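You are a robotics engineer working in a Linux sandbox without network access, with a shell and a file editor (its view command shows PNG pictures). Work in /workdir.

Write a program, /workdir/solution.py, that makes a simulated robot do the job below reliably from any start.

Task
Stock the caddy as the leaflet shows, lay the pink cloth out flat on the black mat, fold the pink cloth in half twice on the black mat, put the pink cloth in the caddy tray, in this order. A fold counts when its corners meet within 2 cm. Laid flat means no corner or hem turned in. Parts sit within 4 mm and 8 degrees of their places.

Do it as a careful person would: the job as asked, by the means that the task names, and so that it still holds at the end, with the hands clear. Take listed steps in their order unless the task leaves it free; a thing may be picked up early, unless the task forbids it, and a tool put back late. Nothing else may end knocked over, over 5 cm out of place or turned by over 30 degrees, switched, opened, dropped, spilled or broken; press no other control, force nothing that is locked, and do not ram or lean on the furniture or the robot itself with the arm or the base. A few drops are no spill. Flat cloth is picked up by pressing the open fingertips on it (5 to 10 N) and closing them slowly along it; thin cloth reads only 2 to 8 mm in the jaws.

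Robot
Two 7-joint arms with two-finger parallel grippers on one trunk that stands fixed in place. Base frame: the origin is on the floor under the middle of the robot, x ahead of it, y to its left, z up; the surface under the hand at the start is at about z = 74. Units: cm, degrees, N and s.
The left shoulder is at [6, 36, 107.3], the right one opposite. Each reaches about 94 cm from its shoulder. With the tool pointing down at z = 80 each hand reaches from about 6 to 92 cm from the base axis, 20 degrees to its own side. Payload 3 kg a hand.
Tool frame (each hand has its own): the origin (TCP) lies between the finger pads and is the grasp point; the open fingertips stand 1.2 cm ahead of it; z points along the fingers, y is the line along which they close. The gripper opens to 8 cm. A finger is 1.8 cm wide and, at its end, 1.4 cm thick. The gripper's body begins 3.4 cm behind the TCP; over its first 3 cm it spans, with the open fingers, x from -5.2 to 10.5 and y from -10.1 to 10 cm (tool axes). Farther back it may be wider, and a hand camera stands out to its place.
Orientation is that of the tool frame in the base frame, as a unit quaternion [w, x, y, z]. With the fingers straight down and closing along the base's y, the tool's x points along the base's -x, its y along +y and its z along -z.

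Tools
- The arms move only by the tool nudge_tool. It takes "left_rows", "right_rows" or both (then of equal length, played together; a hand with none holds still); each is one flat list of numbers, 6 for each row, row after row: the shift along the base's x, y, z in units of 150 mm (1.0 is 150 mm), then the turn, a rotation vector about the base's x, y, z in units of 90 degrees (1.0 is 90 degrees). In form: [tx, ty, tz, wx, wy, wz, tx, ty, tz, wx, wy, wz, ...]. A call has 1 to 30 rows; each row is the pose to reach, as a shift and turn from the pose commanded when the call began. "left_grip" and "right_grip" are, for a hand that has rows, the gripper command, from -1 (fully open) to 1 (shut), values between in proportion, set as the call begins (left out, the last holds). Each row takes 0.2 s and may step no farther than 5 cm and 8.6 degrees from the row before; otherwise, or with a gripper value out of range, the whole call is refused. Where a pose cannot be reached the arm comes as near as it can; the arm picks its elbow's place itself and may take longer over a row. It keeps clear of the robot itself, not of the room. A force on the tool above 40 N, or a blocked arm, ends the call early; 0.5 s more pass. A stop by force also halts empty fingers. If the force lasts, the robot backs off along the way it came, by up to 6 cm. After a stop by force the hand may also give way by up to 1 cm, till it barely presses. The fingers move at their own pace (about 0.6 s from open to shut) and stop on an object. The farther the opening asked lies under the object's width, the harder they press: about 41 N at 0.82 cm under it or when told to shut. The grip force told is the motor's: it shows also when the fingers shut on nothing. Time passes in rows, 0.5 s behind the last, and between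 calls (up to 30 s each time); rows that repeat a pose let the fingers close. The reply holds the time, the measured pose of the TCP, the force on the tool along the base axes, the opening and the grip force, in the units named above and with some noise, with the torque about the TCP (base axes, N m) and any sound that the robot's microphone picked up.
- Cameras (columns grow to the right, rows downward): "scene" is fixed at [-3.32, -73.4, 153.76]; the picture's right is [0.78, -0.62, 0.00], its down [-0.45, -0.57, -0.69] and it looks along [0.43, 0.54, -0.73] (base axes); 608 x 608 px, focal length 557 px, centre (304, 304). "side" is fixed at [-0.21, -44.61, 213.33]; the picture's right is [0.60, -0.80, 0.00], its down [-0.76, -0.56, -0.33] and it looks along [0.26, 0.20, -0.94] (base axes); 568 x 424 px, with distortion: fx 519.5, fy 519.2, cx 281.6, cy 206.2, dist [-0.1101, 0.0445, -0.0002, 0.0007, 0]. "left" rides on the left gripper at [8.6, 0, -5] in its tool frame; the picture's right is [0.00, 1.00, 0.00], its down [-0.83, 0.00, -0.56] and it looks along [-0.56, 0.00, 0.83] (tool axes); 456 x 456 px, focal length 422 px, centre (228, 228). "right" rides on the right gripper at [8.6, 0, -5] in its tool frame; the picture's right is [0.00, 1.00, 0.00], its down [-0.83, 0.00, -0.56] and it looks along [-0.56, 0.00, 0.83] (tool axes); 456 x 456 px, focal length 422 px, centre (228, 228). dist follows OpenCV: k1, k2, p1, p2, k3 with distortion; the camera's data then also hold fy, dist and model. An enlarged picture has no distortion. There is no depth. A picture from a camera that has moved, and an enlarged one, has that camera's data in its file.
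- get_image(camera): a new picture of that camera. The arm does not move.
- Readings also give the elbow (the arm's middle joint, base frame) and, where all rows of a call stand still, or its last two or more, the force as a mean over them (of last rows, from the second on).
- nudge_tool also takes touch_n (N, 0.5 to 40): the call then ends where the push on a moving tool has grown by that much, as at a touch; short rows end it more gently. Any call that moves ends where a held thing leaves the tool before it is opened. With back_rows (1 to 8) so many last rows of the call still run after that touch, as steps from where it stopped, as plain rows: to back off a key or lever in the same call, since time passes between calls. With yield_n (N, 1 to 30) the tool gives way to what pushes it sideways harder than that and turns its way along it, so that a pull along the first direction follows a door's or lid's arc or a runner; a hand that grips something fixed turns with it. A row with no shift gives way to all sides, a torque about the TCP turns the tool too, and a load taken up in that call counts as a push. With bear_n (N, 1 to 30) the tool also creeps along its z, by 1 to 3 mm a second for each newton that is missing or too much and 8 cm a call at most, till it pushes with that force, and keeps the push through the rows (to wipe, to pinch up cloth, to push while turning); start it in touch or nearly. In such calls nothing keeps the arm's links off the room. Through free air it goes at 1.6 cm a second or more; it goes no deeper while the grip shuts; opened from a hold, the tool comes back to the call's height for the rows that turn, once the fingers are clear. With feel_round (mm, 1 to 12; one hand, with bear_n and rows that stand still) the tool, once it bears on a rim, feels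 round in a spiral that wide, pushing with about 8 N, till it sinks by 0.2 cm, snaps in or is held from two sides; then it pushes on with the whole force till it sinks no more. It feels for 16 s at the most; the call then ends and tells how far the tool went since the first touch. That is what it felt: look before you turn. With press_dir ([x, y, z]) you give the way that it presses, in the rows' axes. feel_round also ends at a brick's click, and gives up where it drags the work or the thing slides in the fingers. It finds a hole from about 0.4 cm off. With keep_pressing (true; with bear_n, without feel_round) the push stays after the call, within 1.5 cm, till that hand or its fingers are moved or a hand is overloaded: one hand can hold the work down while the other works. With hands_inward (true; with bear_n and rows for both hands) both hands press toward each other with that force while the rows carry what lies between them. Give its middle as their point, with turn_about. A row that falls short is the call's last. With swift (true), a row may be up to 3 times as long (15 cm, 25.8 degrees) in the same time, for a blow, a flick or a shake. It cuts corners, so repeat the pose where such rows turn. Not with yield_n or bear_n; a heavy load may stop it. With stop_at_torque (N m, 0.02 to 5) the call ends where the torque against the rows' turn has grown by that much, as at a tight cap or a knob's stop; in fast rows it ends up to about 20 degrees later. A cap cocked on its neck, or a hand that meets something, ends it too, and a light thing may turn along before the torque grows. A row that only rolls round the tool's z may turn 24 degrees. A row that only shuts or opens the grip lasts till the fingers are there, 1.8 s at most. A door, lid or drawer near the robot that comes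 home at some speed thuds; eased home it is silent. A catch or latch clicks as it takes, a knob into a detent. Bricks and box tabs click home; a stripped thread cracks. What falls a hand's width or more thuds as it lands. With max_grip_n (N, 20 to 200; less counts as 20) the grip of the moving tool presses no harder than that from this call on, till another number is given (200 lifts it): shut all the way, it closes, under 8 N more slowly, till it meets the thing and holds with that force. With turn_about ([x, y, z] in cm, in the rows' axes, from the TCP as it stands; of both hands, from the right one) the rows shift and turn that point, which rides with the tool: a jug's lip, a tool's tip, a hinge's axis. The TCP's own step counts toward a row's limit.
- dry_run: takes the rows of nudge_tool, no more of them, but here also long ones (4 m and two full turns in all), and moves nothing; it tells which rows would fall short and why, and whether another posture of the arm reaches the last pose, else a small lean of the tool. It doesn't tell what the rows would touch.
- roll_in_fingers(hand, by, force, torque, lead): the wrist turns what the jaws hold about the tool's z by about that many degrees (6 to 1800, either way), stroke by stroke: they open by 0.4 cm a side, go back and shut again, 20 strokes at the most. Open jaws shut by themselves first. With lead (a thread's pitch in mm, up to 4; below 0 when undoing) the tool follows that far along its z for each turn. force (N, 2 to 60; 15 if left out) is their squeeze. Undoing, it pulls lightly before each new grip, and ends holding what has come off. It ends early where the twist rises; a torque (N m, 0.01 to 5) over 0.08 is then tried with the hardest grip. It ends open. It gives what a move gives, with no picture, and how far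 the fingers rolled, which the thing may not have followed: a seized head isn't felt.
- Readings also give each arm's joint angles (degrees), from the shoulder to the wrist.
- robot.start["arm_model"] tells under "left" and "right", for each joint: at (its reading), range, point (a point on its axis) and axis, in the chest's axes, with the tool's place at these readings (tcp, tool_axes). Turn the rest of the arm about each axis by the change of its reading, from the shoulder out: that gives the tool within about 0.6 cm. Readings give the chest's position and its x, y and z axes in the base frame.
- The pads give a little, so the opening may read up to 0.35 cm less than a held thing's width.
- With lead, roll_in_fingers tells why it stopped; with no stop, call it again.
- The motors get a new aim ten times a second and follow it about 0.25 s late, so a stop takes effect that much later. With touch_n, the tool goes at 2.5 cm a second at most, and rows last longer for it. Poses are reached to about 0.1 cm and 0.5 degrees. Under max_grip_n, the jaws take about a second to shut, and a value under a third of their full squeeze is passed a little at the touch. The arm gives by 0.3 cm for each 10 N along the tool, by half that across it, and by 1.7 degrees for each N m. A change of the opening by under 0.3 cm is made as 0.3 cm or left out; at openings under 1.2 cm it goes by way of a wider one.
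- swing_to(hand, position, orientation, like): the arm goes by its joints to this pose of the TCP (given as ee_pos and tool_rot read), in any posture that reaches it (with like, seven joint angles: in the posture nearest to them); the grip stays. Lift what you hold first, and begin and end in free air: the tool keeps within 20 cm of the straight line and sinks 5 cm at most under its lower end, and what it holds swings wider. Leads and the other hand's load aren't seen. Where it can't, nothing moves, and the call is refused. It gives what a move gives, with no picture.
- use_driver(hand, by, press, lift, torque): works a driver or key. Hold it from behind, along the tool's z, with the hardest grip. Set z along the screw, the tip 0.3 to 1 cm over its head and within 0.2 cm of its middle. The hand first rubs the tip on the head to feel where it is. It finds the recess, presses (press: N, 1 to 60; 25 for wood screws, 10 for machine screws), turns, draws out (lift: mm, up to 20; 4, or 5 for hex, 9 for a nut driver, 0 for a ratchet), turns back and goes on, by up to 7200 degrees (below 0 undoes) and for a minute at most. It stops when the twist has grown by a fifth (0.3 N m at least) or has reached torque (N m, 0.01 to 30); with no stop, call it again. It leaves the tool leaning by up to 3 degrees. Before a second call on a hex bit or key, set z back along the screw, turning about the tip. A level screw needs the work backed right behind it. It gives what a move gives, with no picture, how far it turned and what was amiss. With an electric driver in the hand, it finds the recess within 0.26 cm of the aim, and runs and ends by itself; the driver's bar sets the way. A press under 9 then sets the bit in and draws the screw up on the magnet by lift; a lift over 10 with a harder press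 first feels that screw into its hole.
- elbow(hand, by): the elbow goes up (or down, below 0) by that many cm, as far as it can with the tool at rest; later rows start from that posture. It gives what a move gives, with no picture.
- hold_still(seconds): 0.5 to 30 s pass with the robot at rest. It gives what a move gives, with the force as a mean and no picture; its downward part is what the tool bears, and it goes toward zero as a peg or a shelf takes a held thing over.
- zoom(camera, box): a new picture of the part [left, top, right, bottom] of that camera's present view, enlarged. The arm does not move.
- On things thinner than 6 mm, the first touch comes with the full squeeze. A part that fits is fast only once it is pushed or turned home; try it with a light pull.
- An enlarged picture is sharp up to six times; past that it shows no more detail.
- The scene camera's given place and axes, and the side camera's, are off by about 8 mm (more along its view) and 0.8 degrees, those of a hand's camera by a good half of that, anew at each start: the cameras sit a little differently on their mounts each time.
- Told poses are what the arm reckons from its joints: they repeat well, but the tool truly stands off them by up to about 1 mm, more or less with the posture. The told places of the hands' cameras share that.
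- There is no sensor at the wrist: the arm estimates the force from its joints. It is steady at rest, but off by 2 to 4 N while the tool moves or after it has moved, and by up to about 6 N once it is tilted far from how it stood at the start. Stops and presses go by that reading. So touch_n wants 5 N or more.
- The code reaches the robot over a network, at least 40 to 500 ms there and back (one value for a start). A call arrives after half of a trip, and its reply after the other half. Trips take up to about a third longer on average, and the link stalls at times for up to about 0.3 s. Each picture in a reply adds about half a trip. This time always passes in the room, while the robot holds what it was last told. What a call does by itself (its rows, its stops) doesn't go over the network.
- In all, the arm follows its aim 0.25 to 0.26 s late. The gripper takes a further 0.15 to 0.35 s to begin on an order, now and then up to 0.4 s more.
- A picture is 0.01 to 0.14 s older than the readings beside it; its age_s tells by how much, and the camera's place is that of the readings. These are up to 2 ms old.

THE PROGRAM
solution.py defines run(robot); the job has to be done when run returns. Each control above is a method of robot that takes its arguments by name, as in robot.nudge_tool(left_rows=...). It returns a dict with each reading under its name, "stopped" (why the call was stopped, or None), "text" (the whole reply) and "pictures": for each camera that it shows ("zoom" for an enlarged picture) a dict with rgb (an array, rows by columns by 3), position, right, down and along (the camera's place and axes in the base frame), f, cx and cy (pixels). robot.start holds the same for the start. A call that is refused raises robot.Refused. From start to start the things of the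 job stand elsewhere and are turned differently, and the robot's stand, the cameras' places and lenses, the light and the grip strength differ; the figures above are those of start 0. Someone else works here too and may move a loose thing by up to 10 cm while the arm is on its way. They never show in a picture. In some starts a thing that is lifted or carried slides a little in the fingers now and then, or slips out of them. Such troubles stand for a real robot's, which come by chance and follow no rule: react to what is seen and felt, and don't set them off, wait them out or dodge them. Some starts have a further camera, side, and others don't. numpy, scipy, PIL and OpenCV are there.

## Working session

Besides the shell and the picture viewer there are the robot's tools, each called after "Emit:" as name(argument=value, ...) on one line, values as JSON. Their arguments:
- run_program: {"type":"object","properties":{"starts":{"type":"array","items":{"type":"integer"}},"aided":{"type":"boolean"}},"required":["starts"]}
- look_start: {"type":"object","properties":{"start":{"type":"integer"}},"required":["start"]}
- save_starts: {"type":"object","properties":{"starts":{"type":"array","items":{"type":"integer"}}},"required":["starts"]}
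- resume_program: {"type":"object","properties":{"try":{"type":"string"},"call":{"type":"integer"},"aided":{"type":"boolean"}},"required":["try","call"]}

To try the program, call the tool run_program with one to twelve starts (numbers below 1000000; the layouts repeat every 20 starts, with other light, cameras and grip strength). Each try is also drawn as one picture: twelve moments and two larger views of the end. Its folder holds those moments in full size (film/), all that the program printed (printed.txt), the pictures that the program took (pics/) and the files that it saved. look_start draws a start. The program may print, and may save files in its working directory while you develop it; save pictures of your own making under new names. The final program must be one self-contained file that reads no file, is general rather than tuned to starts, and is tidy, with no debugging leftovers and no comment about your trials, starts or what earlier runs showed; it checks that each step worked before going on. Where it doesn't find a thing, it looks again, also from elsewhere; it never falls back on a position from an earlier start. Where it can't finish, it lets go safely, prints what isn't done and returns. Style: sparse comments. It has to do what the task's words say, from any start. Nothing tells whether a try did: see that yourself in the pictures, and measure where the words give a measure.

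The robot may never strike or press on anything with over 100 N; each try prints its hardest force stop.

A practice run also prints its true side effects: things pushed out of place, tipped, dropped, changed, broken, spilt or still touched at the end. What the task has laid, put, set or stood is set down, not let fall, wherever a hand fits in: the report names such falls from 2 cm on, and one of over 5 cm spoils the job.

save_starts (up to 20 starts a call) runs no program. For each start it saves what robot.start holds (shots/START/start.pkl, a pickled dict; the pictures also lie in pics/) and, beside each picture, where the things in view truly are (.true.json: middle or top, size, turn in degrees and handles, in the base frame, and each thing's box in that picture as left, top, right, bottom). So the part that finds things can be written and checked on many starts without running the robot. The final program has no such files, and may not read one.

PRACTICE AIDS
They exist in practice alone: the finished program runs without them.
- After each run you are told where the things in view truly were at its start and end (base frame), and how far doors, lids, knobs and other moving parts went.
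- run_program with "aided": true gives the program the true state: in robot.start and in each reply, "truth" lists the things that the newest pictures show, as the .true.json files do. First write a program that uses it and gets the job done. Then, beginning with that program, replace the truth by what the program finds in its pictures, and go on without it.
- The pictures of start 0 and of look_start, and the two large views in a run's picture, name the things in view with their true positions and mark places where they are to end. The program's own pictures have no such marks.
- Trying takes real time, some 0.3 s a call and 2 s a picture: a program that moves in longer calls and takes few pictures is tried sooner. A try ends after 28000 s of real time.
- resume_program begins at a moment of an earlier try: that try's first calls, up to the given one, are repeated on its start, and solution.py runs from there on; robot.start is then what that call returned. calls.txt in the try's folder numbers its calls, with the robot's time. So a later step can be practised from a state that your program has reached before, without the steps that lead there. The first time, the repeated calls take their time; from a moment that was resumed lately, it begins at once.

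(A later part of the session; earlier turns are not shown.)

View /workdir/v/m.png

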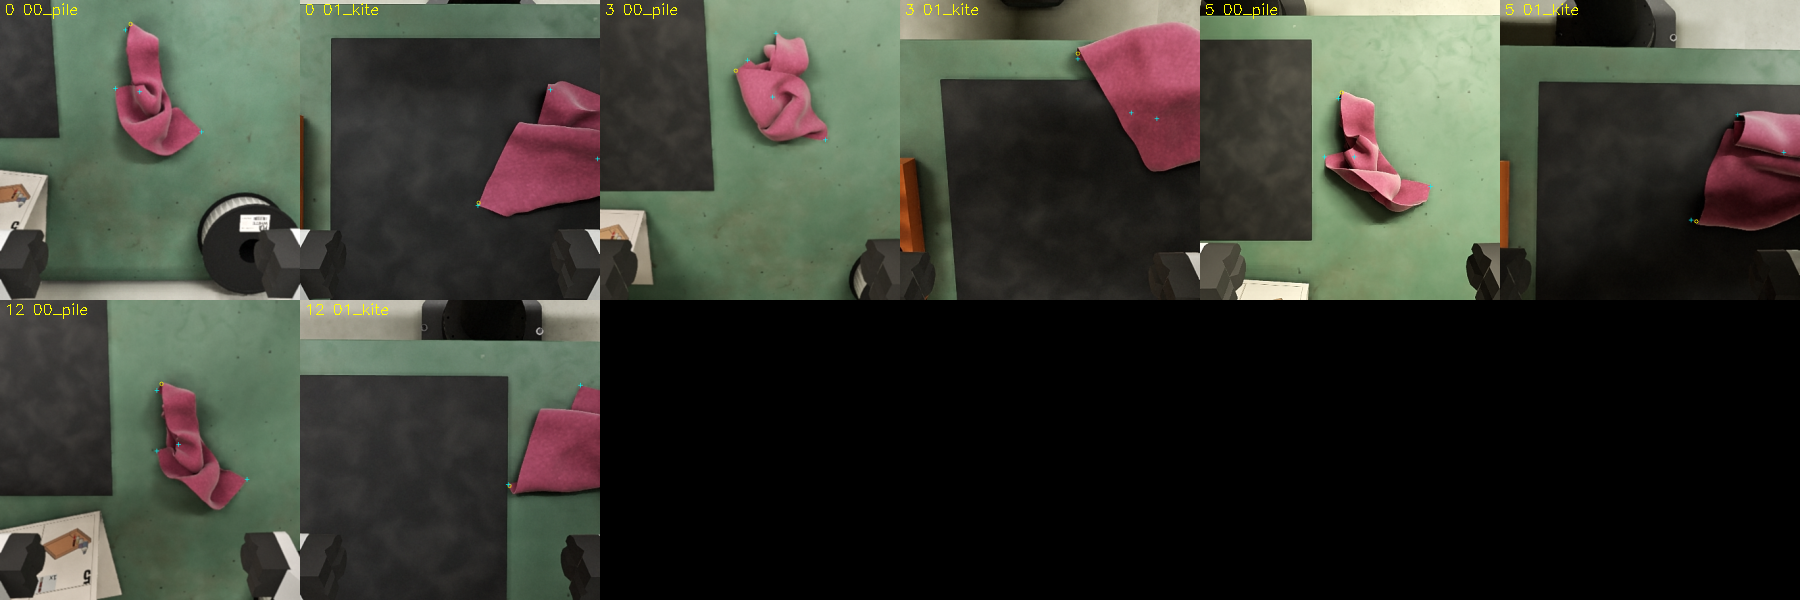

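```bash
cd /workdir; ls; wc -l src2/*; cat src2/a_base.py src2/b_vision.py
```

```text
last.sh
lg.sh
mk.sh
mk2.sh
mont.py
pics
runs
shots
solution.py
src
src2
start0
v
  188 src2/a_base.py
  261 src2/b_vision.py
   91 src2/c_bench.py
  129 src2/d_stock.py
   65 src2/e_shape.py
  145 src2/f_hands.py
   64 src2/g_spread.py
   41 src2/t_data.py
   58 src2/t_dev.py
    8 src2/t_run.py
   16 src2/t_stock.py
 1066 total
"""Stocks the caddy, lays the pink cloth flat, folds it twice and puts it in the tray. Units: cm, degrees, N."""
from collections import namedtuple

import cv2
import numpy as np
from scipy import ndimage, optimize
from scipy.spatial.transform import Rotation

LEFT, RIGHT = "left", "right"
HANDS = (LEFT, RIGHT)
SIDE = {LEFT: 1, RIGHT: -1}
OTHER = {LEFT: RIGHT, RIGHT: LEFT}
SHOULDER = {LEFT: np.array([6.0, 36.0, 107.3]), RIGHT: np.array([6.0, -36.0, 107.3])}
TOOL_DOWN = Rotation.from_quat([0, 1, 0, 0])
CAMERA_IN_TOOL = np.array([8.6, 0.0, -5.0])
CAMERA_TILT = 34.2
FINGERTIP = 1.2


class Failed(Exception):
    """A step did not work."""


def vec(*values):
    return np.array(values, float)


def norm(v):
    return float(np.linalg.norm(v))


def unit(v):
    return np.asarray(v, float) / max(norm(v), 1e-9)


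def heading(degrees):
    return vec(np.cos(np.radians(degrees)), np.sin(np.radians(degrees)))


def bearing(v):
    return float(np.degrees(np.arctan2(v[1], v[0])))


def wrap(angle, period=360.0):
    return (angle + period / 2) % period - period / 2


def cross(a, b):
    return a[..., 0] * b[..., 1] - a[..., 1] * b[..., 0]


def pose(xy, z, yaw=0.0, pitch=0.0, roll=0.0):
    """Fingers down at yaw, pitch, roll 0; pitch tips them toward the heading, away from the hand camera."""
    return vec(xy[0], xy[1], z, yaw, pitch, roll)


def attitude(p):
    return Rotation.from_euler("ZYX", [p[3], -p[4], p[5]], degrees=True) * TOOL_DOWN


def stretch_of(hand, p):
    """How far the wrist is from the shoulder in this pose."""
    fingers = attitude(p).apply([0, 0, 1])
    flange = p[:3] - 20.7 * fingers - SHOULDER[hand]
    axial = flange @ fingers
    return float(np.hypot(axial, norm(flange - axial * fingers) - 8.8))


def leaned(hand, p, most=30, sideways=True):
    """The pose, with the fingers tipped away from the shoulder or toward it as far as the arm's reach asks for."""
    outward = heading(bearing(p[:2] - SHOULDER[hand][:2]) - p[3]) * (1 if stretch_of(hand, p) > 45 else -1)
    outward = outward if sideways else vec(np.sign(outward[0]), 0)
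    for lean in range(0, most + 1, 2):
        tipped = p + vec(0, 0, 0, 0, *outward * lean)
        if 25 < stretch_of(hand, tipped) < 69.5:
            break
    return tipped


def usable_yaw(hand, xy, yaw):
    """The same heading as a yaw that the last joint can take at this place, or None."""
    outward = bearing(np.asarray(xy) - SHOULDER[hand][:2])
    turn = wrap(SIDE[hand] * (yaw - outward) + 45) - 45
    return outward + SIDE[hand] * turn if -185 < turn < 95 else None


def look_pose(hand, xy, z, distance, yaw=0.0, off_centre=8):
    """A pose whose camera looks at (xy, z) from this distance, as steeply as the arm's reach allows."""
    outward = bearing(xy - SHOULDER[hand][:2])
    for tilt in range(0, 56, 4):
        for turn in (yaw,) if tilt <= off_centre else (yaw, outward):
            back = np.radians(max(0, tilt - off_centre))
            p = pose(xy - heading(turn) * distance * np.sin(back), z + distance * np.cos(back), turn, tilt - CAMERA_TILT)
            p[:3] -= attitude(p).apply(CAMERA_IN_TOOL)
            if stretch_of(hand, p) < 68.5:
                return p
    return p


def shifted(p, dx=0.0, dy=0.0, dz=0.0):
    return p + vec(dx, dy, dz, 0, 0, 0)


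def at_height(p, z):
    return shifted(p, dz=z - p[2])


class Arms:
    """Moves the hands along straight paths through absolute poses."""

    def __init__(self, robot):
        self.robot = robot
        self.reading = robot.start
        self.aim = {h: self.measured(h, 0.0) for h in HANDS}

    def measured(self, hand, near_yaw=None):
        w, x, y, z = self.reading[hand + "_tool_rot"]
        yaw, pitch, roll = (Rotation.from_quat([x, y, z, w]) * TOOL_DOWN.inv()).as_euler("ZYX", degrees=True)
        near_yaw = self.aim[hand][3] if near_yaw is None else near_yaw
        return vec(*self.reading[hand + "_ee_pos"], near_yaw + wrap(yaw - near_yaw), -pitch, roll)

    def width(self, hand):
        return self.reading[hand + "_width"]

    def force(self, hand):
        return vec(*self.reading[hand + "_contact_force"])

    def _samples(self, paths, step, turn):
        rows = {h: [] for h in paths}
        last = {h: self.aim[h] for h in paths}
        for goals in zip(*paths.values()):
            goals = dict(zip(paths, goals))
            n = max(max(norm((goals[h] - last[h])[:3]) / step, norm((goals[h] - last[h])[3:]) / turn) for h in paths)
            n = max(1, int(np.ceil(n - 1e-6)))
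            for h in paths:
                rows[h] += [last[h] + (goals[h] - last[h]) * k / n for k in range(1, n + 1)]
            last = goals
        return rows

    def _rows(self, hand, poses):
        start = self.aim[hand]
        turns = [(attitude(p) * attitude(start).inv()).as_rotvec(degrees=True) for p in poses]
        return [float(v) for p, w in zip(poses, turns) for v in (*(p - start)[:3] / 15, *w / 90)]

    def follow(self, paths, step=4.5, turn=7.5, opening=None, **options):
        """Plays one list of poses per hand together. Returns why it stopped, or None."""
        rows = self._samples(paths, step, turn)
        total, done = len(next(iter(rows.values()))), 0
        while done < total:
            count = min(30, total - done, int(165 / turn))
            call = dict(options)
            for h in paths:
                call[h + "_rows"] = self._rows(h, rows[h][done:done + count])
                if opening is not None:
                    call[h + "_grip"] = float(np.clip(1 - opening / 4, -1, 1))
            self.reading = self.robot.nudge_tool(**call)
            done += count
            stopped = self.reading["stopped"]
            for h in paths:
                self.aim[h] = rows[h][done - 1]
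                now = self.measured(h)
                off = max(norm((now - self.aim[h])[:3]), norm((now - self.aim[h])[3:]) / 5)
                if stopped or off > 0.4 or "bear_n" in options:
                    self.aim[h] = now
                if off > 1.5 and not stopped and "bear_n" not in options:
                    stopped = "out of reach"
            if stopped:
                return stopped
        return None

    def move(self, hand, *poses, **options):
        return self.follow({hand: poses}, **options)

    def set_opening(self, hands, opening, rows=1, **options):
        return self.follow({h: [self.aim[h]] * rows for h in hands}, opening=opening, **options)

    def wait(self, seconds):
        self.reading = self.robot.hold_still(seconds=seconds)

    def picture(self, camera):
        return self.robot.get_image(camera=camera)["pictures"][camera]

    def settle(self, hand):
        """Takes out what the hand stands off its aim, in free air."""
        goal = self.aim[hand]
        if norm((self.measured(hand) - goal)[:2]) > 0.06:
            self.aim[hand] = self.measured(hand)
            self.move(hand, shifted(goal, dz=0.4), goal)


# ---------------------------------------------------------------- pictures

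TABLE = 74.0
MAT_TOP = TABLE + 0.3
DECK = TABLE + 3.3


class View:
    """A picture of a hand camera. mount is the camera's shift and turn from its told place, in its own axes."""

    def __init__(self, picture, mount, opening=8.0):
        self.rgb = np.asarray(picture["rgb"], np.float32)[..., :3]
        self.smooth = cv2.GaussianBlur(self.rgb, (0, 0), 0.8)
        self.hsv = cv2.cvtColor(self.smooth, cv2.COLOR_RGB2HSV)
        self.f = picture["f"]
        self.centre = vec(picture["cx"], picture["cy"]) - 0.5
        self.told_place = vec(*picture["position"])
        self.told_axes = np.array([picture["right"], picture["down"], picture["along"]], float).T
        self.remount(mount)
        rows, cols = np.indices(self.rgb.shape[:2])
        across, down = np.abs(cols - self.centre[0]) / self.f, (rows - self.centre[1]) / self.f
        self.clear = (down < 0.27) | (across < (opening / 2 - 0.4) / 11)

    def remount(self, mount):
        self.place = self.told_place + self.told_axes @ mount[:3]
        self.axes = self.told_axes @ Rotation.from_rotvec(mount[3:], degrees=True).as_matrix()

    def project(self, xy, z):
        xy = np.asarray(xy, float)
        points = np.concatenate([xy, np.broadcast_to(z, xy.shape[:-1])[..., None]], -1)
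        local = (points - self.place) @ self.axes
        return self.centre + self.f * local[..., :2] / np.maximum(local[..., 2:], 1e-3)

    def ground(self, pixels, z):
        flat = (np.asarray(pixels, float) - self.centre) / self.f
        rays = np.concatenate([flat, np.ones_like(flat[..., :1])], -1) @ self.axes.T
        return self.place[:2] + rays[..., :2] * ((z - self.place[2]) / np.minimum(rays[..., 2], -1e-3))[..., None]

    def sample(self, image, xy, z):
        """The image's values at points of the level z (xy: rows by columns by 2); 0 outside the picture."""
        return cv2.remap(image.astype(np.float32), self.project(xy, z).astype(np.float32), None, cv2.INTER_LINEAR)

    def sees(self, xy, z):
        return self.sample(self.clear, xy, z) > 0.99

    def hue_mask(self, low, high, saturation):
        hue, sat, value = cv2.split(self.hsv)
        return ((hue - low) % 360 <= (high - low) % 360) & (sat > saturation) & (value > 20) & self.clear

    def table_mask(self):
        return self.hue_mask(72, 190, 0.1)

    def dark_mask(self):
        rgb, table = self.smooth, self.table_mask()
        level = np.median(rgb[table][:, 1]) if table.sum() > 500 else 140.0
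        spread = rgb.max(2) - rgb.min(2)
        return (rgb[..., 1] < 0.68 * level) & (spread < 0.24 * rgb.max(2) + 2) & self.clear


class Plan:
    """A grid over a part of a level plane; rows run along x and columns along y."""

    def __init__(self, centre, half, cell):
        self.cell = cell
        self.origin = np.asarray(centre, float) - half
        steps = np.arange(int(2 * half / cell) + 1) * cell
        self.xy = self.origin + np.stack(np.meshgrid(steps, steps, indexing="ij"), -1)

    def outlines(self, mask):
        """The outlines of the mask's pieces, largest first, counter-clockwise."""
        found, _ = cv2.findContours(mask.astype(np.uint8), cv2.RETR_EXTERNAL, cv2.CHAIN_APPROX_NONE)
        found = [self.origin + c[:, 0, ::-1] * self.cell for c in sorted(found, key=cv2.contourArea, reverse=True)]
        return [c if signed_area(c) > 0 else c[::-1] for c in found if len(c) > 8]

    def disc(self, radius):
        n = 2 * int(round(radius / self.cell)) + 1
        return cv2.getStructuringElement(cv2.MORPH_ELLIPSE, (n, n))

    def opened(self, mask, radius):
        return cv2.morphologyEx(mask.astype(np.uint8), cv2.MORPH_OPEN, self.disc(radius)) > 0

    def closed(self, mask, radius):
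        return cv2.morphologyEx(mask.astype(np.uint8), cv2.MORPH_CLOSE, self.disc(radius)) > 0

    def at(self, image, xy):
        index = np.clip(np.round((np.asarray(xy) - self.origin) / self.cell).astype(int), 0, len(image) - 1)
        return image[index[..., 0], index[..., 1]]


def signed_area(outline):
    return float(cross(outline, np.roll(outline, -1, 0)).sum() / 2)


class Box:
    """A rectangle on the table. Its u axis is the one nearest to the base's x."""

    def __init__(self, centre, yaw, size):
        quarter = round(yaw / 90)
        self.centre = np.asarray(centre, float)
        self.yaw = yaw - 90 * quarter
        self.size = np.asarray(size, float)[::-1 if quarter % 2 else 1]
        self.u, self.v = heading(self.yaw), heading(self.yaw + 90)

    @classmethod
    def around(cls, points):
        centre, size, yaw = cv2.minAreaRect(np.asarray(points, np.float32))
        return cls(centre, yaw, size)

    def point(self, u, v):
        return self.centre + np.multiply.outer(u, self.u) + np.multiply.outer(v, self.v)

    def local(self, xy):
        return (np.asarray(xy) - self.centre) @ np.array([self.u, self.v]).T

    def sides(self):
        """The outward normal, distance from the middle and half length of each side."""
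        a, b = self.size / 2
        return [(self.u, a, b), (self.v, b, a), (-self.u, a, b), (-self.v, b, a)]


def find_mat(views):
    """The box round the largest dark patch that the table surrounds, and whether all of it was in view."""
    plan = Plan((60, 0), 75, 0.4)
    dark = sum(v.sample(v.dark_mask(), plan.xy, MAT_TOP) for v in views)
    table = sum(v.sample(v.table_mask(), plan.xy, MAT_TOP) for v in views)
    seen = sum(v.sees(plan.xy, MAT_TOP).astype(int) for v in views)
    best, best_score = (None, False), 0
    for outline in plan.outlines(plan.opened(plan.closed(dark > 0.45 * np.maximum(seen, 1), 0.4), 2.0))[:6]:
        box = Box.around(outline)
        rims = [box.centre + n * (d + 1.8) + np.outer(np.linspace(-h, h, 20), (-n[1], n[0])) for n, d, h in box.sides()]
        framed = [np.mean(plan.at(table, rim) > 0.5) for rim in rims]
        score = signed_area(outline) * np.mean(framed) ** 2
        if box.size.max() < 48 and score > max(best_score, 30):
            best, best_score = (box, min(framed) > 0.3 and box.size.min() > 0.9 * box.size.max()), score
    return best


def mat_edge_pixels(view, mat, window):
    """For each side of the mat, the pixels at which its edge shows against the table."""
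    across = np.arange(-window - 0.6, window + 0.6, 0.04)
    dark, table = view.dark_mask(), view.table_mask()
    found = []
    for normal, distance, half in mat.sides():
        along = np.arange(-half + 2, half - 2, 0.8)
        xy = mat.centre + np.outer(along, (-normal[1], normal[0]))[:, None] + np.outer(distance + across, normal)
        green = view.sample(view.rgb[..., 1], xy, MAT_TOP)
        inside, outside = view.sample(dark, xy, MAT_TOP), view.sample(table, xy, MAT_TOP)
        slope = ndimage.gaussian_filter1d(green, 2.5, axis=1, order=1)
        fit = (np.roll(inside, 12, 1) > 0.9) & (np.roll(outside, -12, 1) > 0.9)
        slope = np.where(fit, slope, 0)[:, 14:-14]
        peak = slope.argmax(1)
        good = slope.max(1) > 1.5
        found.append(view.project(xy[np.arange(len(xy)), peak + 14][good], MAT_TOP))
    return found


def calibrate(views, mat, mounts):
    """Fits the hand cameras' mounts and the mat's place so that all views agree on the mat's edges."""
    def unpack(x):
        return Box(x[12:14], x[14], x[15:17]), {LEFT: x[:6], RIGHT: x[6:12]}

    def residuals(x):
        box, trial = unpack(x)
        errors = [x[:12] / 0.45]
        for (hand, view), sides in zip(views, edges):
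            view.remount(trial[hand])
            for (normal, distance, _), pixels in zip(box.sides(), sides):
                flank_shows = (view.place[:2] - box.centre) @ normal > distance
                xy = view.ground(pixels, TABLE if flank_shows else MAT_TOP)
                errors.append(((xy - box.centre) @ normal - distance) / 0.15)
        return np.concatenate(errors)

    x = np.concatenate([mounts[LEFT], mounts[RIGHT], mat.centre, [mat.yaw], mat.size])
    for window in (2.2, 0.6):
        mat, mounts = unpack(x)
        for hand, view in views:
            view.remount(mounts[hand])
        edges = [mat_edge_pixels(view, mat, window) for _, view in views]
        x = optimize.least_squares(residuals, x, loss="soft_l1", f_scale=1.0).x
    errors = np.abs(residuals(x)[12:]) * 0.15
    return (*unpack(x), float(np.median(errors)) if len(errors) > 150 else np.inf)


def find_caddy(view):
    """The box round the caddy and whether all of it is in view."""
    plan = Plan(view.ground(view.centre, DECK), 45, 0.2)
    orange = view.sample(view.hue_mask(8, 42, 0.5), plan.xy, DECK) > 0.5
    inner = cv2.erode(view.sees(plan.xy, DECK).astype(np.uint8), plan.disc(0.6))
    for outline in plan.outlines(plan.opened(plan.closed(orange, 0.6), 1.6))[:1]:
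        if signed_area(outline) > 60:
            return Box.around(outline), plan.at(inner, outline).mean() > 0.97
    return None, False


def find_hole(view, near, radius, search):
    """The middle of the hole of this radius in the caddy's deck within search of near, or None."""
    plan = Plan(near, search + radius + 1, 0.08)
    light = np.log(view.sample(view.smooth[..., :2].sum(2), plan.xy, DECK) + 20)
    deck = view.sample(view.hue_mask(8, 46, 0.4), plan.xy, DECK)
    spokes = np.array([heading(a) for a in np.arange(0, 360, 10)])
    score = np.zeros_like(light)
    for spoke in spokes:
        inner, outer = (tuple(-np.round(spoke * (radius + d) / plan.cell).astype(int)) for d in (-0.16, 0.16))
        step = np.roll(light, outer, (0, 1)) - np.roll(light, inner, (0, 1))
        score += np.clip(step / 0.25, -1, 1) * np.roll(deck, outer, (0, 1)) / len(spokes)
    score[np.linalg.norm(plan.xy - near, axis=2) > search] = 0
    if score.max() < 0.65:
        return None
    centre = plan.xy.reshape(-1, 2)[score.argmax()]
    xy = centre + spokes[:, None] * (radius + np.arange(-0.45, 0.45, 0.02))[:, None]
    slope = ndimage.gaussian_filter1d(view.sample(view.rgb[..., :2].sum(2), xy, DECK), 2.5, axis=1, order=1)[:, 8:-8]
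    rim = xy[np.arange(len(xy)), slope.argmax(1) + 8]
    fit = optimize.least_squares(lambda c: np.linalg.norm(rim - c[:2], axis=1) - c[2], [*centre, radius],
                                 loss="cauchy", f_scale=0.03).x
    return fit[:2] if abs(fit[2] - radius) < 0.12 else None


# cap: heights and radii of the coloured top; grip: the TCP's height over the part's foot; hole: its hole's radius
Part = namedtuple("Part", "name hue saturation cap diameter height grip hole")
PARTS = (
    Part("spray bottle", (200, 242), 0.3, ((10.1, 0.72), (11.5, 0.72)), 3.8, 11.5, 8.4, 2.0),
    Part("glue stick", (246, 305), 0.2, ((5.8, 1.35), (9.2, 1.35)), 2.7, 9.2, 8.5, 1.45),
    Part("oil dropper", (33, 66), 0.42, ((5.2, 0.95), (6.2, 0.95), (8.8, 0.3)), 1.9, 8.8, 6.1, 1.05),
    Part("tube of needles", (345, 15), 0.42, ((3.4, 0.7), (8.6, 0.75)), 1.5, 8.6, 7.0, 0.8),
)


def part_mask(view, part):
    low, high = part.hue
    orange = view.hue_mask(12, 40, 0.6)
    if 30 < low < 60 and orange.sum() > 4000:
        low = max(low, np.median(view.hsv[orange][:, 0]) + 8)
    return view.hue_mask(low, high, part.saturation)


def find_part(view, part, foot=TABLE):
    """Places where the part may stand, best first, each with how well a patch of its colour matches its cap."""
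    level = foot + np.mean([z for z, _ in part.cap])
    scale = view.f / norm(view.place - vec(*view.ground(view.centre, level), level))
    gap = cv2.getStructuringElement(cv2.MORPH_ELLIPSE, (2 * int(0.2 * scale) + 1,) * 2)
    mask = cv2.morphologyEx(part_mask(view, part).astype(np.uint8), cv2.MORPH_CLOSE, gap)
    mask = cv2.morphologyEx(mask, cv2.MORPH_OPEN, gap)
    _, labels, stats, centroids = cv2.connectedComponentsWithStats(mask)
    ring = np.array([heading(a) for a in range(0, 360, 15)])
    places = []
    for k in np.argsort(-stats[1:, cv2.CC_STAT_AREA])[:8] + 1:
        area = stats[k, cv2.CC_STAT_AREA]
        target = xy = view.ground(centroids[k], level)
        if area < 20 or norm(xy - view.place[:2]) > 70:
            continue
        for _ in range(3):
            cap = np.concatenate([view.project(xy + r * ring, foot + z) for z, r in part.cap])
            hull = cv2.convexHull(cap.astype(np.float32))
            m = cv2.moments(hull)
            xy = xy + target - view.ground(vec(m["m10"], m["m01"]) / m["m00"], level)
        model = cv2.fillConvexPoly(np.zeros_like(mask), np.round(hull * 16).astype(np.int32), 1, shift=4) > 0
        common = (model & (labels == k)).sum()
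        places.append((xy, common / (max(model.sum(), m["m00"]) + area - common)))
    return sorted((p for p in places if p[1] > 0.12), key=lambda p: -p[1])
```

```bash
cd /workdir; cat src2/c_bench.py src2/d_stock.py src2/e_shape.py
```

```text
# ---------------------------------------------------------------- the bench

CLEAR = TABLE + 17


class Bench:
    """Finds the mat and the caddy, and learns how the hand cameras sit."""

    def __init__(self, robot):
        self.arms = Arms(robot)
        self.mounts = {h: np.zeros(6) for h in HANDS}
        self.mat = self.caddy = None

    def view(self, hand):
        return View(self.arms.picture(hand), self.mounts[hand], self.arms.width(hand))

    def travel(self, goals, height=CLEAR, **options):
        """Takes the hands to their goals by way of a safe height."""
        paths = {}
        for hand, goal in goals.items():
            start = self.arms.aim[hand]
            paths[hand] = [at_height(start, max(start[2], height)), at_height(goal, max(goal[2], height)), goal]
        keep = [k for k in range(3) if k == 1 or any(norm(p[k] - (p[1] if k else self.arms.aim[h])) > 0.01
                                                     for h, p in paths.items())]
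        return self.arms.follow({h: [p[k] for k in keep] for h, p in paths.items()}, **options)

    def look(self, hand, xy, z, distance, **options):
        self.travel({hand: look_pose(hand, xy, z, distance, **options)}, opening=8)
        return self.view(hand)

    def rest_pose(self, hand):
        return pose((42, 46 * SIDE[hand]), 110)

    def rest(self, *hands):
        self.travel({h: self.rest_pose(h) for h in hands})

    def survey(self):
        self.arms.follow({h: [at_height(self.arms.aim[h], 112), pose((46, y), 122, 0, -22)]
                          for h, y in ((LEFT, 14), (RIGHT, -28))}, opening=8)
        views = [(h, self.view(h)) for h in HANDS]
        mat, whole = find_mat([v for _, v in views])
        for spot in (vec(65, 0), vec(55, 30), vec(55, -40), vec(75, 20), vec(75, -20)):
            if whole:
                break
            spot = spot if mat is None else (mat.centre * 3 + spot) / 4
            hand = LEFT if spot[1] > 0 else RIGHT
            self.rest(OTHER[hand])
            views.append((hand, self.look(hand, spot, TABLE, 58)))
            mat, whole = find_mat([v for _, v in views])
        if not whole:
            raise Failed("the black mat was not found")
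        self.mat = mat
        for spread in (0, 3):
            views += self.corner_views(spread)
            self.mat, self.mounts, error = calibrate(views, mat, self.mounts)
            if error < 0.08:
                return
        raise Failed("the hand cameras could not be lined up with the mat")

    def corner_views(self, spread):
        """Both hands look at the mat's near corners from several sides and heights."""
        views = []
        for yaw, distance, pitch in ((-60, 32, None), (-60, 0, 0), (0, 22, None), (60, 0, 0), (60, 32, None), (0, 46, None)):
            goals = {}
            for hand in HANDS:
                corner = self.mat.point(-self.mat.size[0] / 2, SIDE[hand] * self.mat.size[1] / 2)
                spot = corner + vec(5 + spread, SIDE[hand])
                if pitch is None:
                    goals[hand] = look_pose(hand, spot, TABLE, max(distance, 28), yaw)
                else:
                    goals[hand] = pose(spot - 6 * heading(yaw) + vec(3, 0), CLEAR + 2, yaw, pitch)
            if goals[LEFT][1] - goals[RIGHT][1] > 30:
                self.travel(goals)
                views += [(h, self.view(h)) for h in HANDS]
        return views

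    def locate_caddy(self):
        guess = self.mat.point(0, -self.mat.size[1]) if self.caddy is None else self.caddy.centre
        for offset in ((-6, 0), (0, -15), (10, 10), (-15, 15)):
            view = self.look(RIGHT, guess + offset, TABLE, 54)
            box, whole = find_caddy(view)
            if whole:
                self.caddy = box
                return view
            guess = guess if box is None else box.centre
        raise Failed("the caddy was not found")

    def in_caddy(self, xy, margin=0.0):
        return bool((np.abs(self.caddy.local(xy)) < self.caddy.size / 2 + margin).all())


# ---------------------------------------------------------------- stocking the caddy

HOLE_FLOOR = TABLE + 0.7


class Stocker:
    """Stands each part in the hole of its size, in the leaflet's order, with the right hand."""

    def __init__(self, bench):
        self.bench, self.arms = bench, bench.arms
        self.places, self.holes = {}, {}

    def run(self):
        self.bench.rest(LEFT)
        self.overview()
        for part in PARTS:
            for _ in range(6):
                try:
                    self.stock(part)
                    break
                except Failed as trouble:
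                    print(f"{part.name}: {trouble}; trying again")
                    self.arms.set_opening([RIGHT], min(8, part.diameter + 2), rows=2)
                    self.overview()
            else:
                raise Failed(f"the {part.name} is not in the caddy")

    def overview(self):
        view = self.bench.locate_caddy()
        for part in PARTS:
            hole = find_hole(view, self.bench.caddy.centre, part.hole, 15)
            if hole is not None:
                self.holes[part] = hole
            places = self.loose(view, part)
            if places:
                self.places[part] = places[0]
        self.last_overview = view

    def loose(self, view, part):
        return [xy for xy, _ in find_part(view, part) if not self.bench.in_caddy(xy)]

    def look_down(self, xy, z, yaw=0.0):
        return self.bench.look(RIGHT, xy, z, 23, yaw=yaw, off_centre=20)

    def stock(self, part):
        if part not in self.holes:
            raise Failed("its hole was not seen")
        view = self.look_down(self.holes[part], DECK + 2)
        if self.seated(view, part):
            return
        hole = find_hole(view, self.holes[part], part.hole, 2.0)
        if hole is None:
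            raise Failed("its hole is not where it was")
        self.holes[part] = hole
        self.pick(part, *self.locate(part))
        self.insert(part)
        if not self.seated(self.look_down(hole, DECK + 2), part):
            raise Failed("it does not stand in its hole")
        self.places[part] = hole

    def seated(self, view, part):
        return any(match > 0.5 and norm(xy - self.holes[part]) < 0.7 for xy, match in find_part(view, part, HOLE_FLOOR))

    def candidates(self, part):
        yield from self.loose(self.last_overview, part)[:3]
        for u, v in ((-16, 0), (-12, -22), (-12, 22), (5, -24), (8, 20)):
            yield from self.loose(self.bench.look(RIGHT, self.bench.caddy.point(u, v), TABLE, 44), part)[:2]

    def locate(self, part):
        """Where the part stands, seen from straight above, and the yaw to take it with."""
        for xy in self.candidates(part):
            for _ in range(3):
                yaw = self.grasp_yaw(part, xy)
                view = self.look_down(xy, TABLE + part.height - 2, yaw)
                found = [(p, match) for p, match in find_part(view, part) if match > 0.3 and not self.bench.in_caddy(p)]
                if not found:
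                    break
                xy, match = found[0]
                if norm(xy - view.place[:2]) < 1.2:
                    if match > 0.62:
                        return xy, yaw
                    break
        raise Failed("it was not found standing")

    def neighbours(self, part):
        return [(xy, other) for other, xy in self.places.items() if other != part]

    def grasp_yaw(self, part, xy):
        """The yaw nearest to straight ahead at which the fingers keep clear of the other parts."""
        def room(yaw):
            tips = [xy + side * (part.diameter / 2 + d) * heading(yaw + 90) for side in (-1, 1) for d in (1.5, 3)]
            return min([2.2] + [norm(t - q) - other.diameter / 2 for t in tips for q, other in self.neighbours(part)])
        return max(range(-45, 135, 15), key=lambda yaw: room(yaw) - abs(yaw) / 300)

    def pick(self, part, xy, yaw):
        grasp = pose(xy, TABLE + part.grip, yaw)
        self.bench.travel({RIGHT: at_height(grasp, TABLE + 15)}, height=TABLE + 15, opening=part.diameter + 2)
        if not any(norm(p - xy) < 1.1 for p, _ in find_part(self.bench.view(RIGHT), part)):
            raise Failed("it has been moved")
        self.arms.settle(RIGHT)
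        if self.arms.move(RIGHT, grasp, step=1.0, touch_n=6):
            raise Failed("the fingers met something on the way down")
        self.arms.set_opening([RIGHT], 0, rows=3)
        if abs(self.arms.width(RIGHT) - part.diameter) > 0.5:
            raise Failed(f"the jaws closed to {self.arms.width(RIGHT)} cm")

    def check_hold(self, part):
        if self.arms.width(RIGHT) < part.diameter - 0.6:
            raise Failed("it slipped out of the fingers")

    def insert(self, part):
        start, hole = self.arms.aim[RIGHT], self.holes[part]
        way = np.linspace(start[:2], hole, 30)
        tops = [HOLE_FLOOR + other.height for q, other in self.neighbours(part)
                if np.linalg.norm(way - q, axis=1).min() < 5.5]
        height = max(tops + [DECK]) + 1.5 + part.grip
        self.bench.travel({RIGHT: pose(hole, DECK + 0.7 + part.grip, self.bench.caddy.yaw)}, height=height, step=3)
        self.check_hold(part)
        self.arms.settle(RIGHT)
        bottom = HOLE_FLOOR + part.grip
        self.arms.move(RIGHT, at_height(self.arms.aim[RIGHT], bottom - 0.5), step=0.3, touch_n=6)
        for radius in (4, 8):
            if self.arms.aim[RIGHT][2] < bottom + 1.2:
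                break
            self.arms.move(RIGHT, self.arms.aim[RIGHT], bear_n=10, feel_round=radius)
            self.check_hold(part)
        self.arms.set_opening([RIGHT], part.diameter + 1.2, rows=2)


# ---------------------------------------------------------------- the cloth in pictures

CLOTH = 30.0
CLOTH_LEVEL = MAT_TOP + 0.1
PINCH_OPENING = 4.5


def pink_mask(view):
    red, green, blue = cv2.split(view.smooth)
    pink = view.hue_mask(295, 358, 0.14) & (red - green > 14)
    if pink.sum() < 200:
        return np.zeros_like(pink)
    return (red - green > 0.33 * np.median((red - green)[pink])) & (blue > 0.93 * green) & view.clear


class Shape:
    """The cloth's outline as one view shows it."""

    def __init__(self, view, level=CLOTH_LEVEL):
        self.view = view
        self.plan = plan = Plan(view.ground(view.centre, level), 42, 0.1)
        outlines = plan.outlines(plan.opened(view.sample(pink_mask(view), plan.xy, level) > 0.5, 0.1))
        self.area = signed_area(outlines[0]) if outlines else 0.0
        if self.area < 15:
            return
        self.outline = outlines[0]
        cells = np.round((self.outline - plan.origin)[:, ::-1] / plan.cell).astype(np.int32)
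        self.mask = cv2.fillPoly(np.zeros(plan.xy.shape[:2], np.uint8), [cells], 1)
        self.depth = cv2.distanceTransform(self.mask, cv2.DIST_L2, 5) * plan.cell
        self.centre = plan.xy[self.mask > 0].mean(0)
        self.in_view = cv2.erode(view.sees(plan.xy, level).astype(np.uint8), plan.disc(0.5))
        self.whole = plan.at(self.in_view, self.outline).all()

    def extreme(self, direction):
        along = self.outline @ unit(direction)
        return self.outline[along > along.max() - 0.12].mean(0)

    def inward(self, tip, radius=6.0):
        near = (self.mask > 0) & (np.linalg.norm(self.plan.xy - tip, axis=2) < radius)
        return bearing(self.plan.xy[near].mean(0) - tip)

    def tips(self):
        """The outline's pointed places, those most like a corner of the cloth first."""
        points = self.outline
        ahead, behind = np.roll(points, -35, 0) - points, np.roll(points, 35, 0) - points
        angle = np.degrees(np.arctan2(cross(ahead, behind), (ahead * behind).sum(1))) % 360
        sharp = np.flatnonzero((angle == ndimage.minimum_filter1d(angle, 50, mode="wrap")) & (angle < 135))
        sharp = sorted(sharp, key=lambda k: abs(angle[k] - 88) / 6 - norm(points[k] - self.centre))
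        return [points[k] for k in sharp] + [self.centre]

    def pinch_near(self, tip, yaw, margin=0.4):
        """The place nearest to tip where both open fingertips come down on cloth."""
        spots = Plan(tip, 9, 0.15).xy.reshape(-1, 2)
        depth = self.plan.at(self.depth, spots)
        for side in (-1, 1):
            for edge in (-0.45, 0.45):
                finger = side * (PINCH_OPENING / 2 + 0.5) * heading(yaw + 90) + edge * heading(yaw)
                depth = np.minimum(depth, self.plan.at(self.depth, spots + finger))
        return spots[np.argmin(np.linalg.norm(spots - tip, axis=1) + 30 * np.maximum(margin - depth, 0))]

    def corners(self, box):
        """The outermost points toward the box's near right, far right, far left and near left."""
        return np.array([self.extreme(a * box.u + b * box.v) for a, b in ((-1, -1), (1, -1), (1, 1), (-1, 1))])
```

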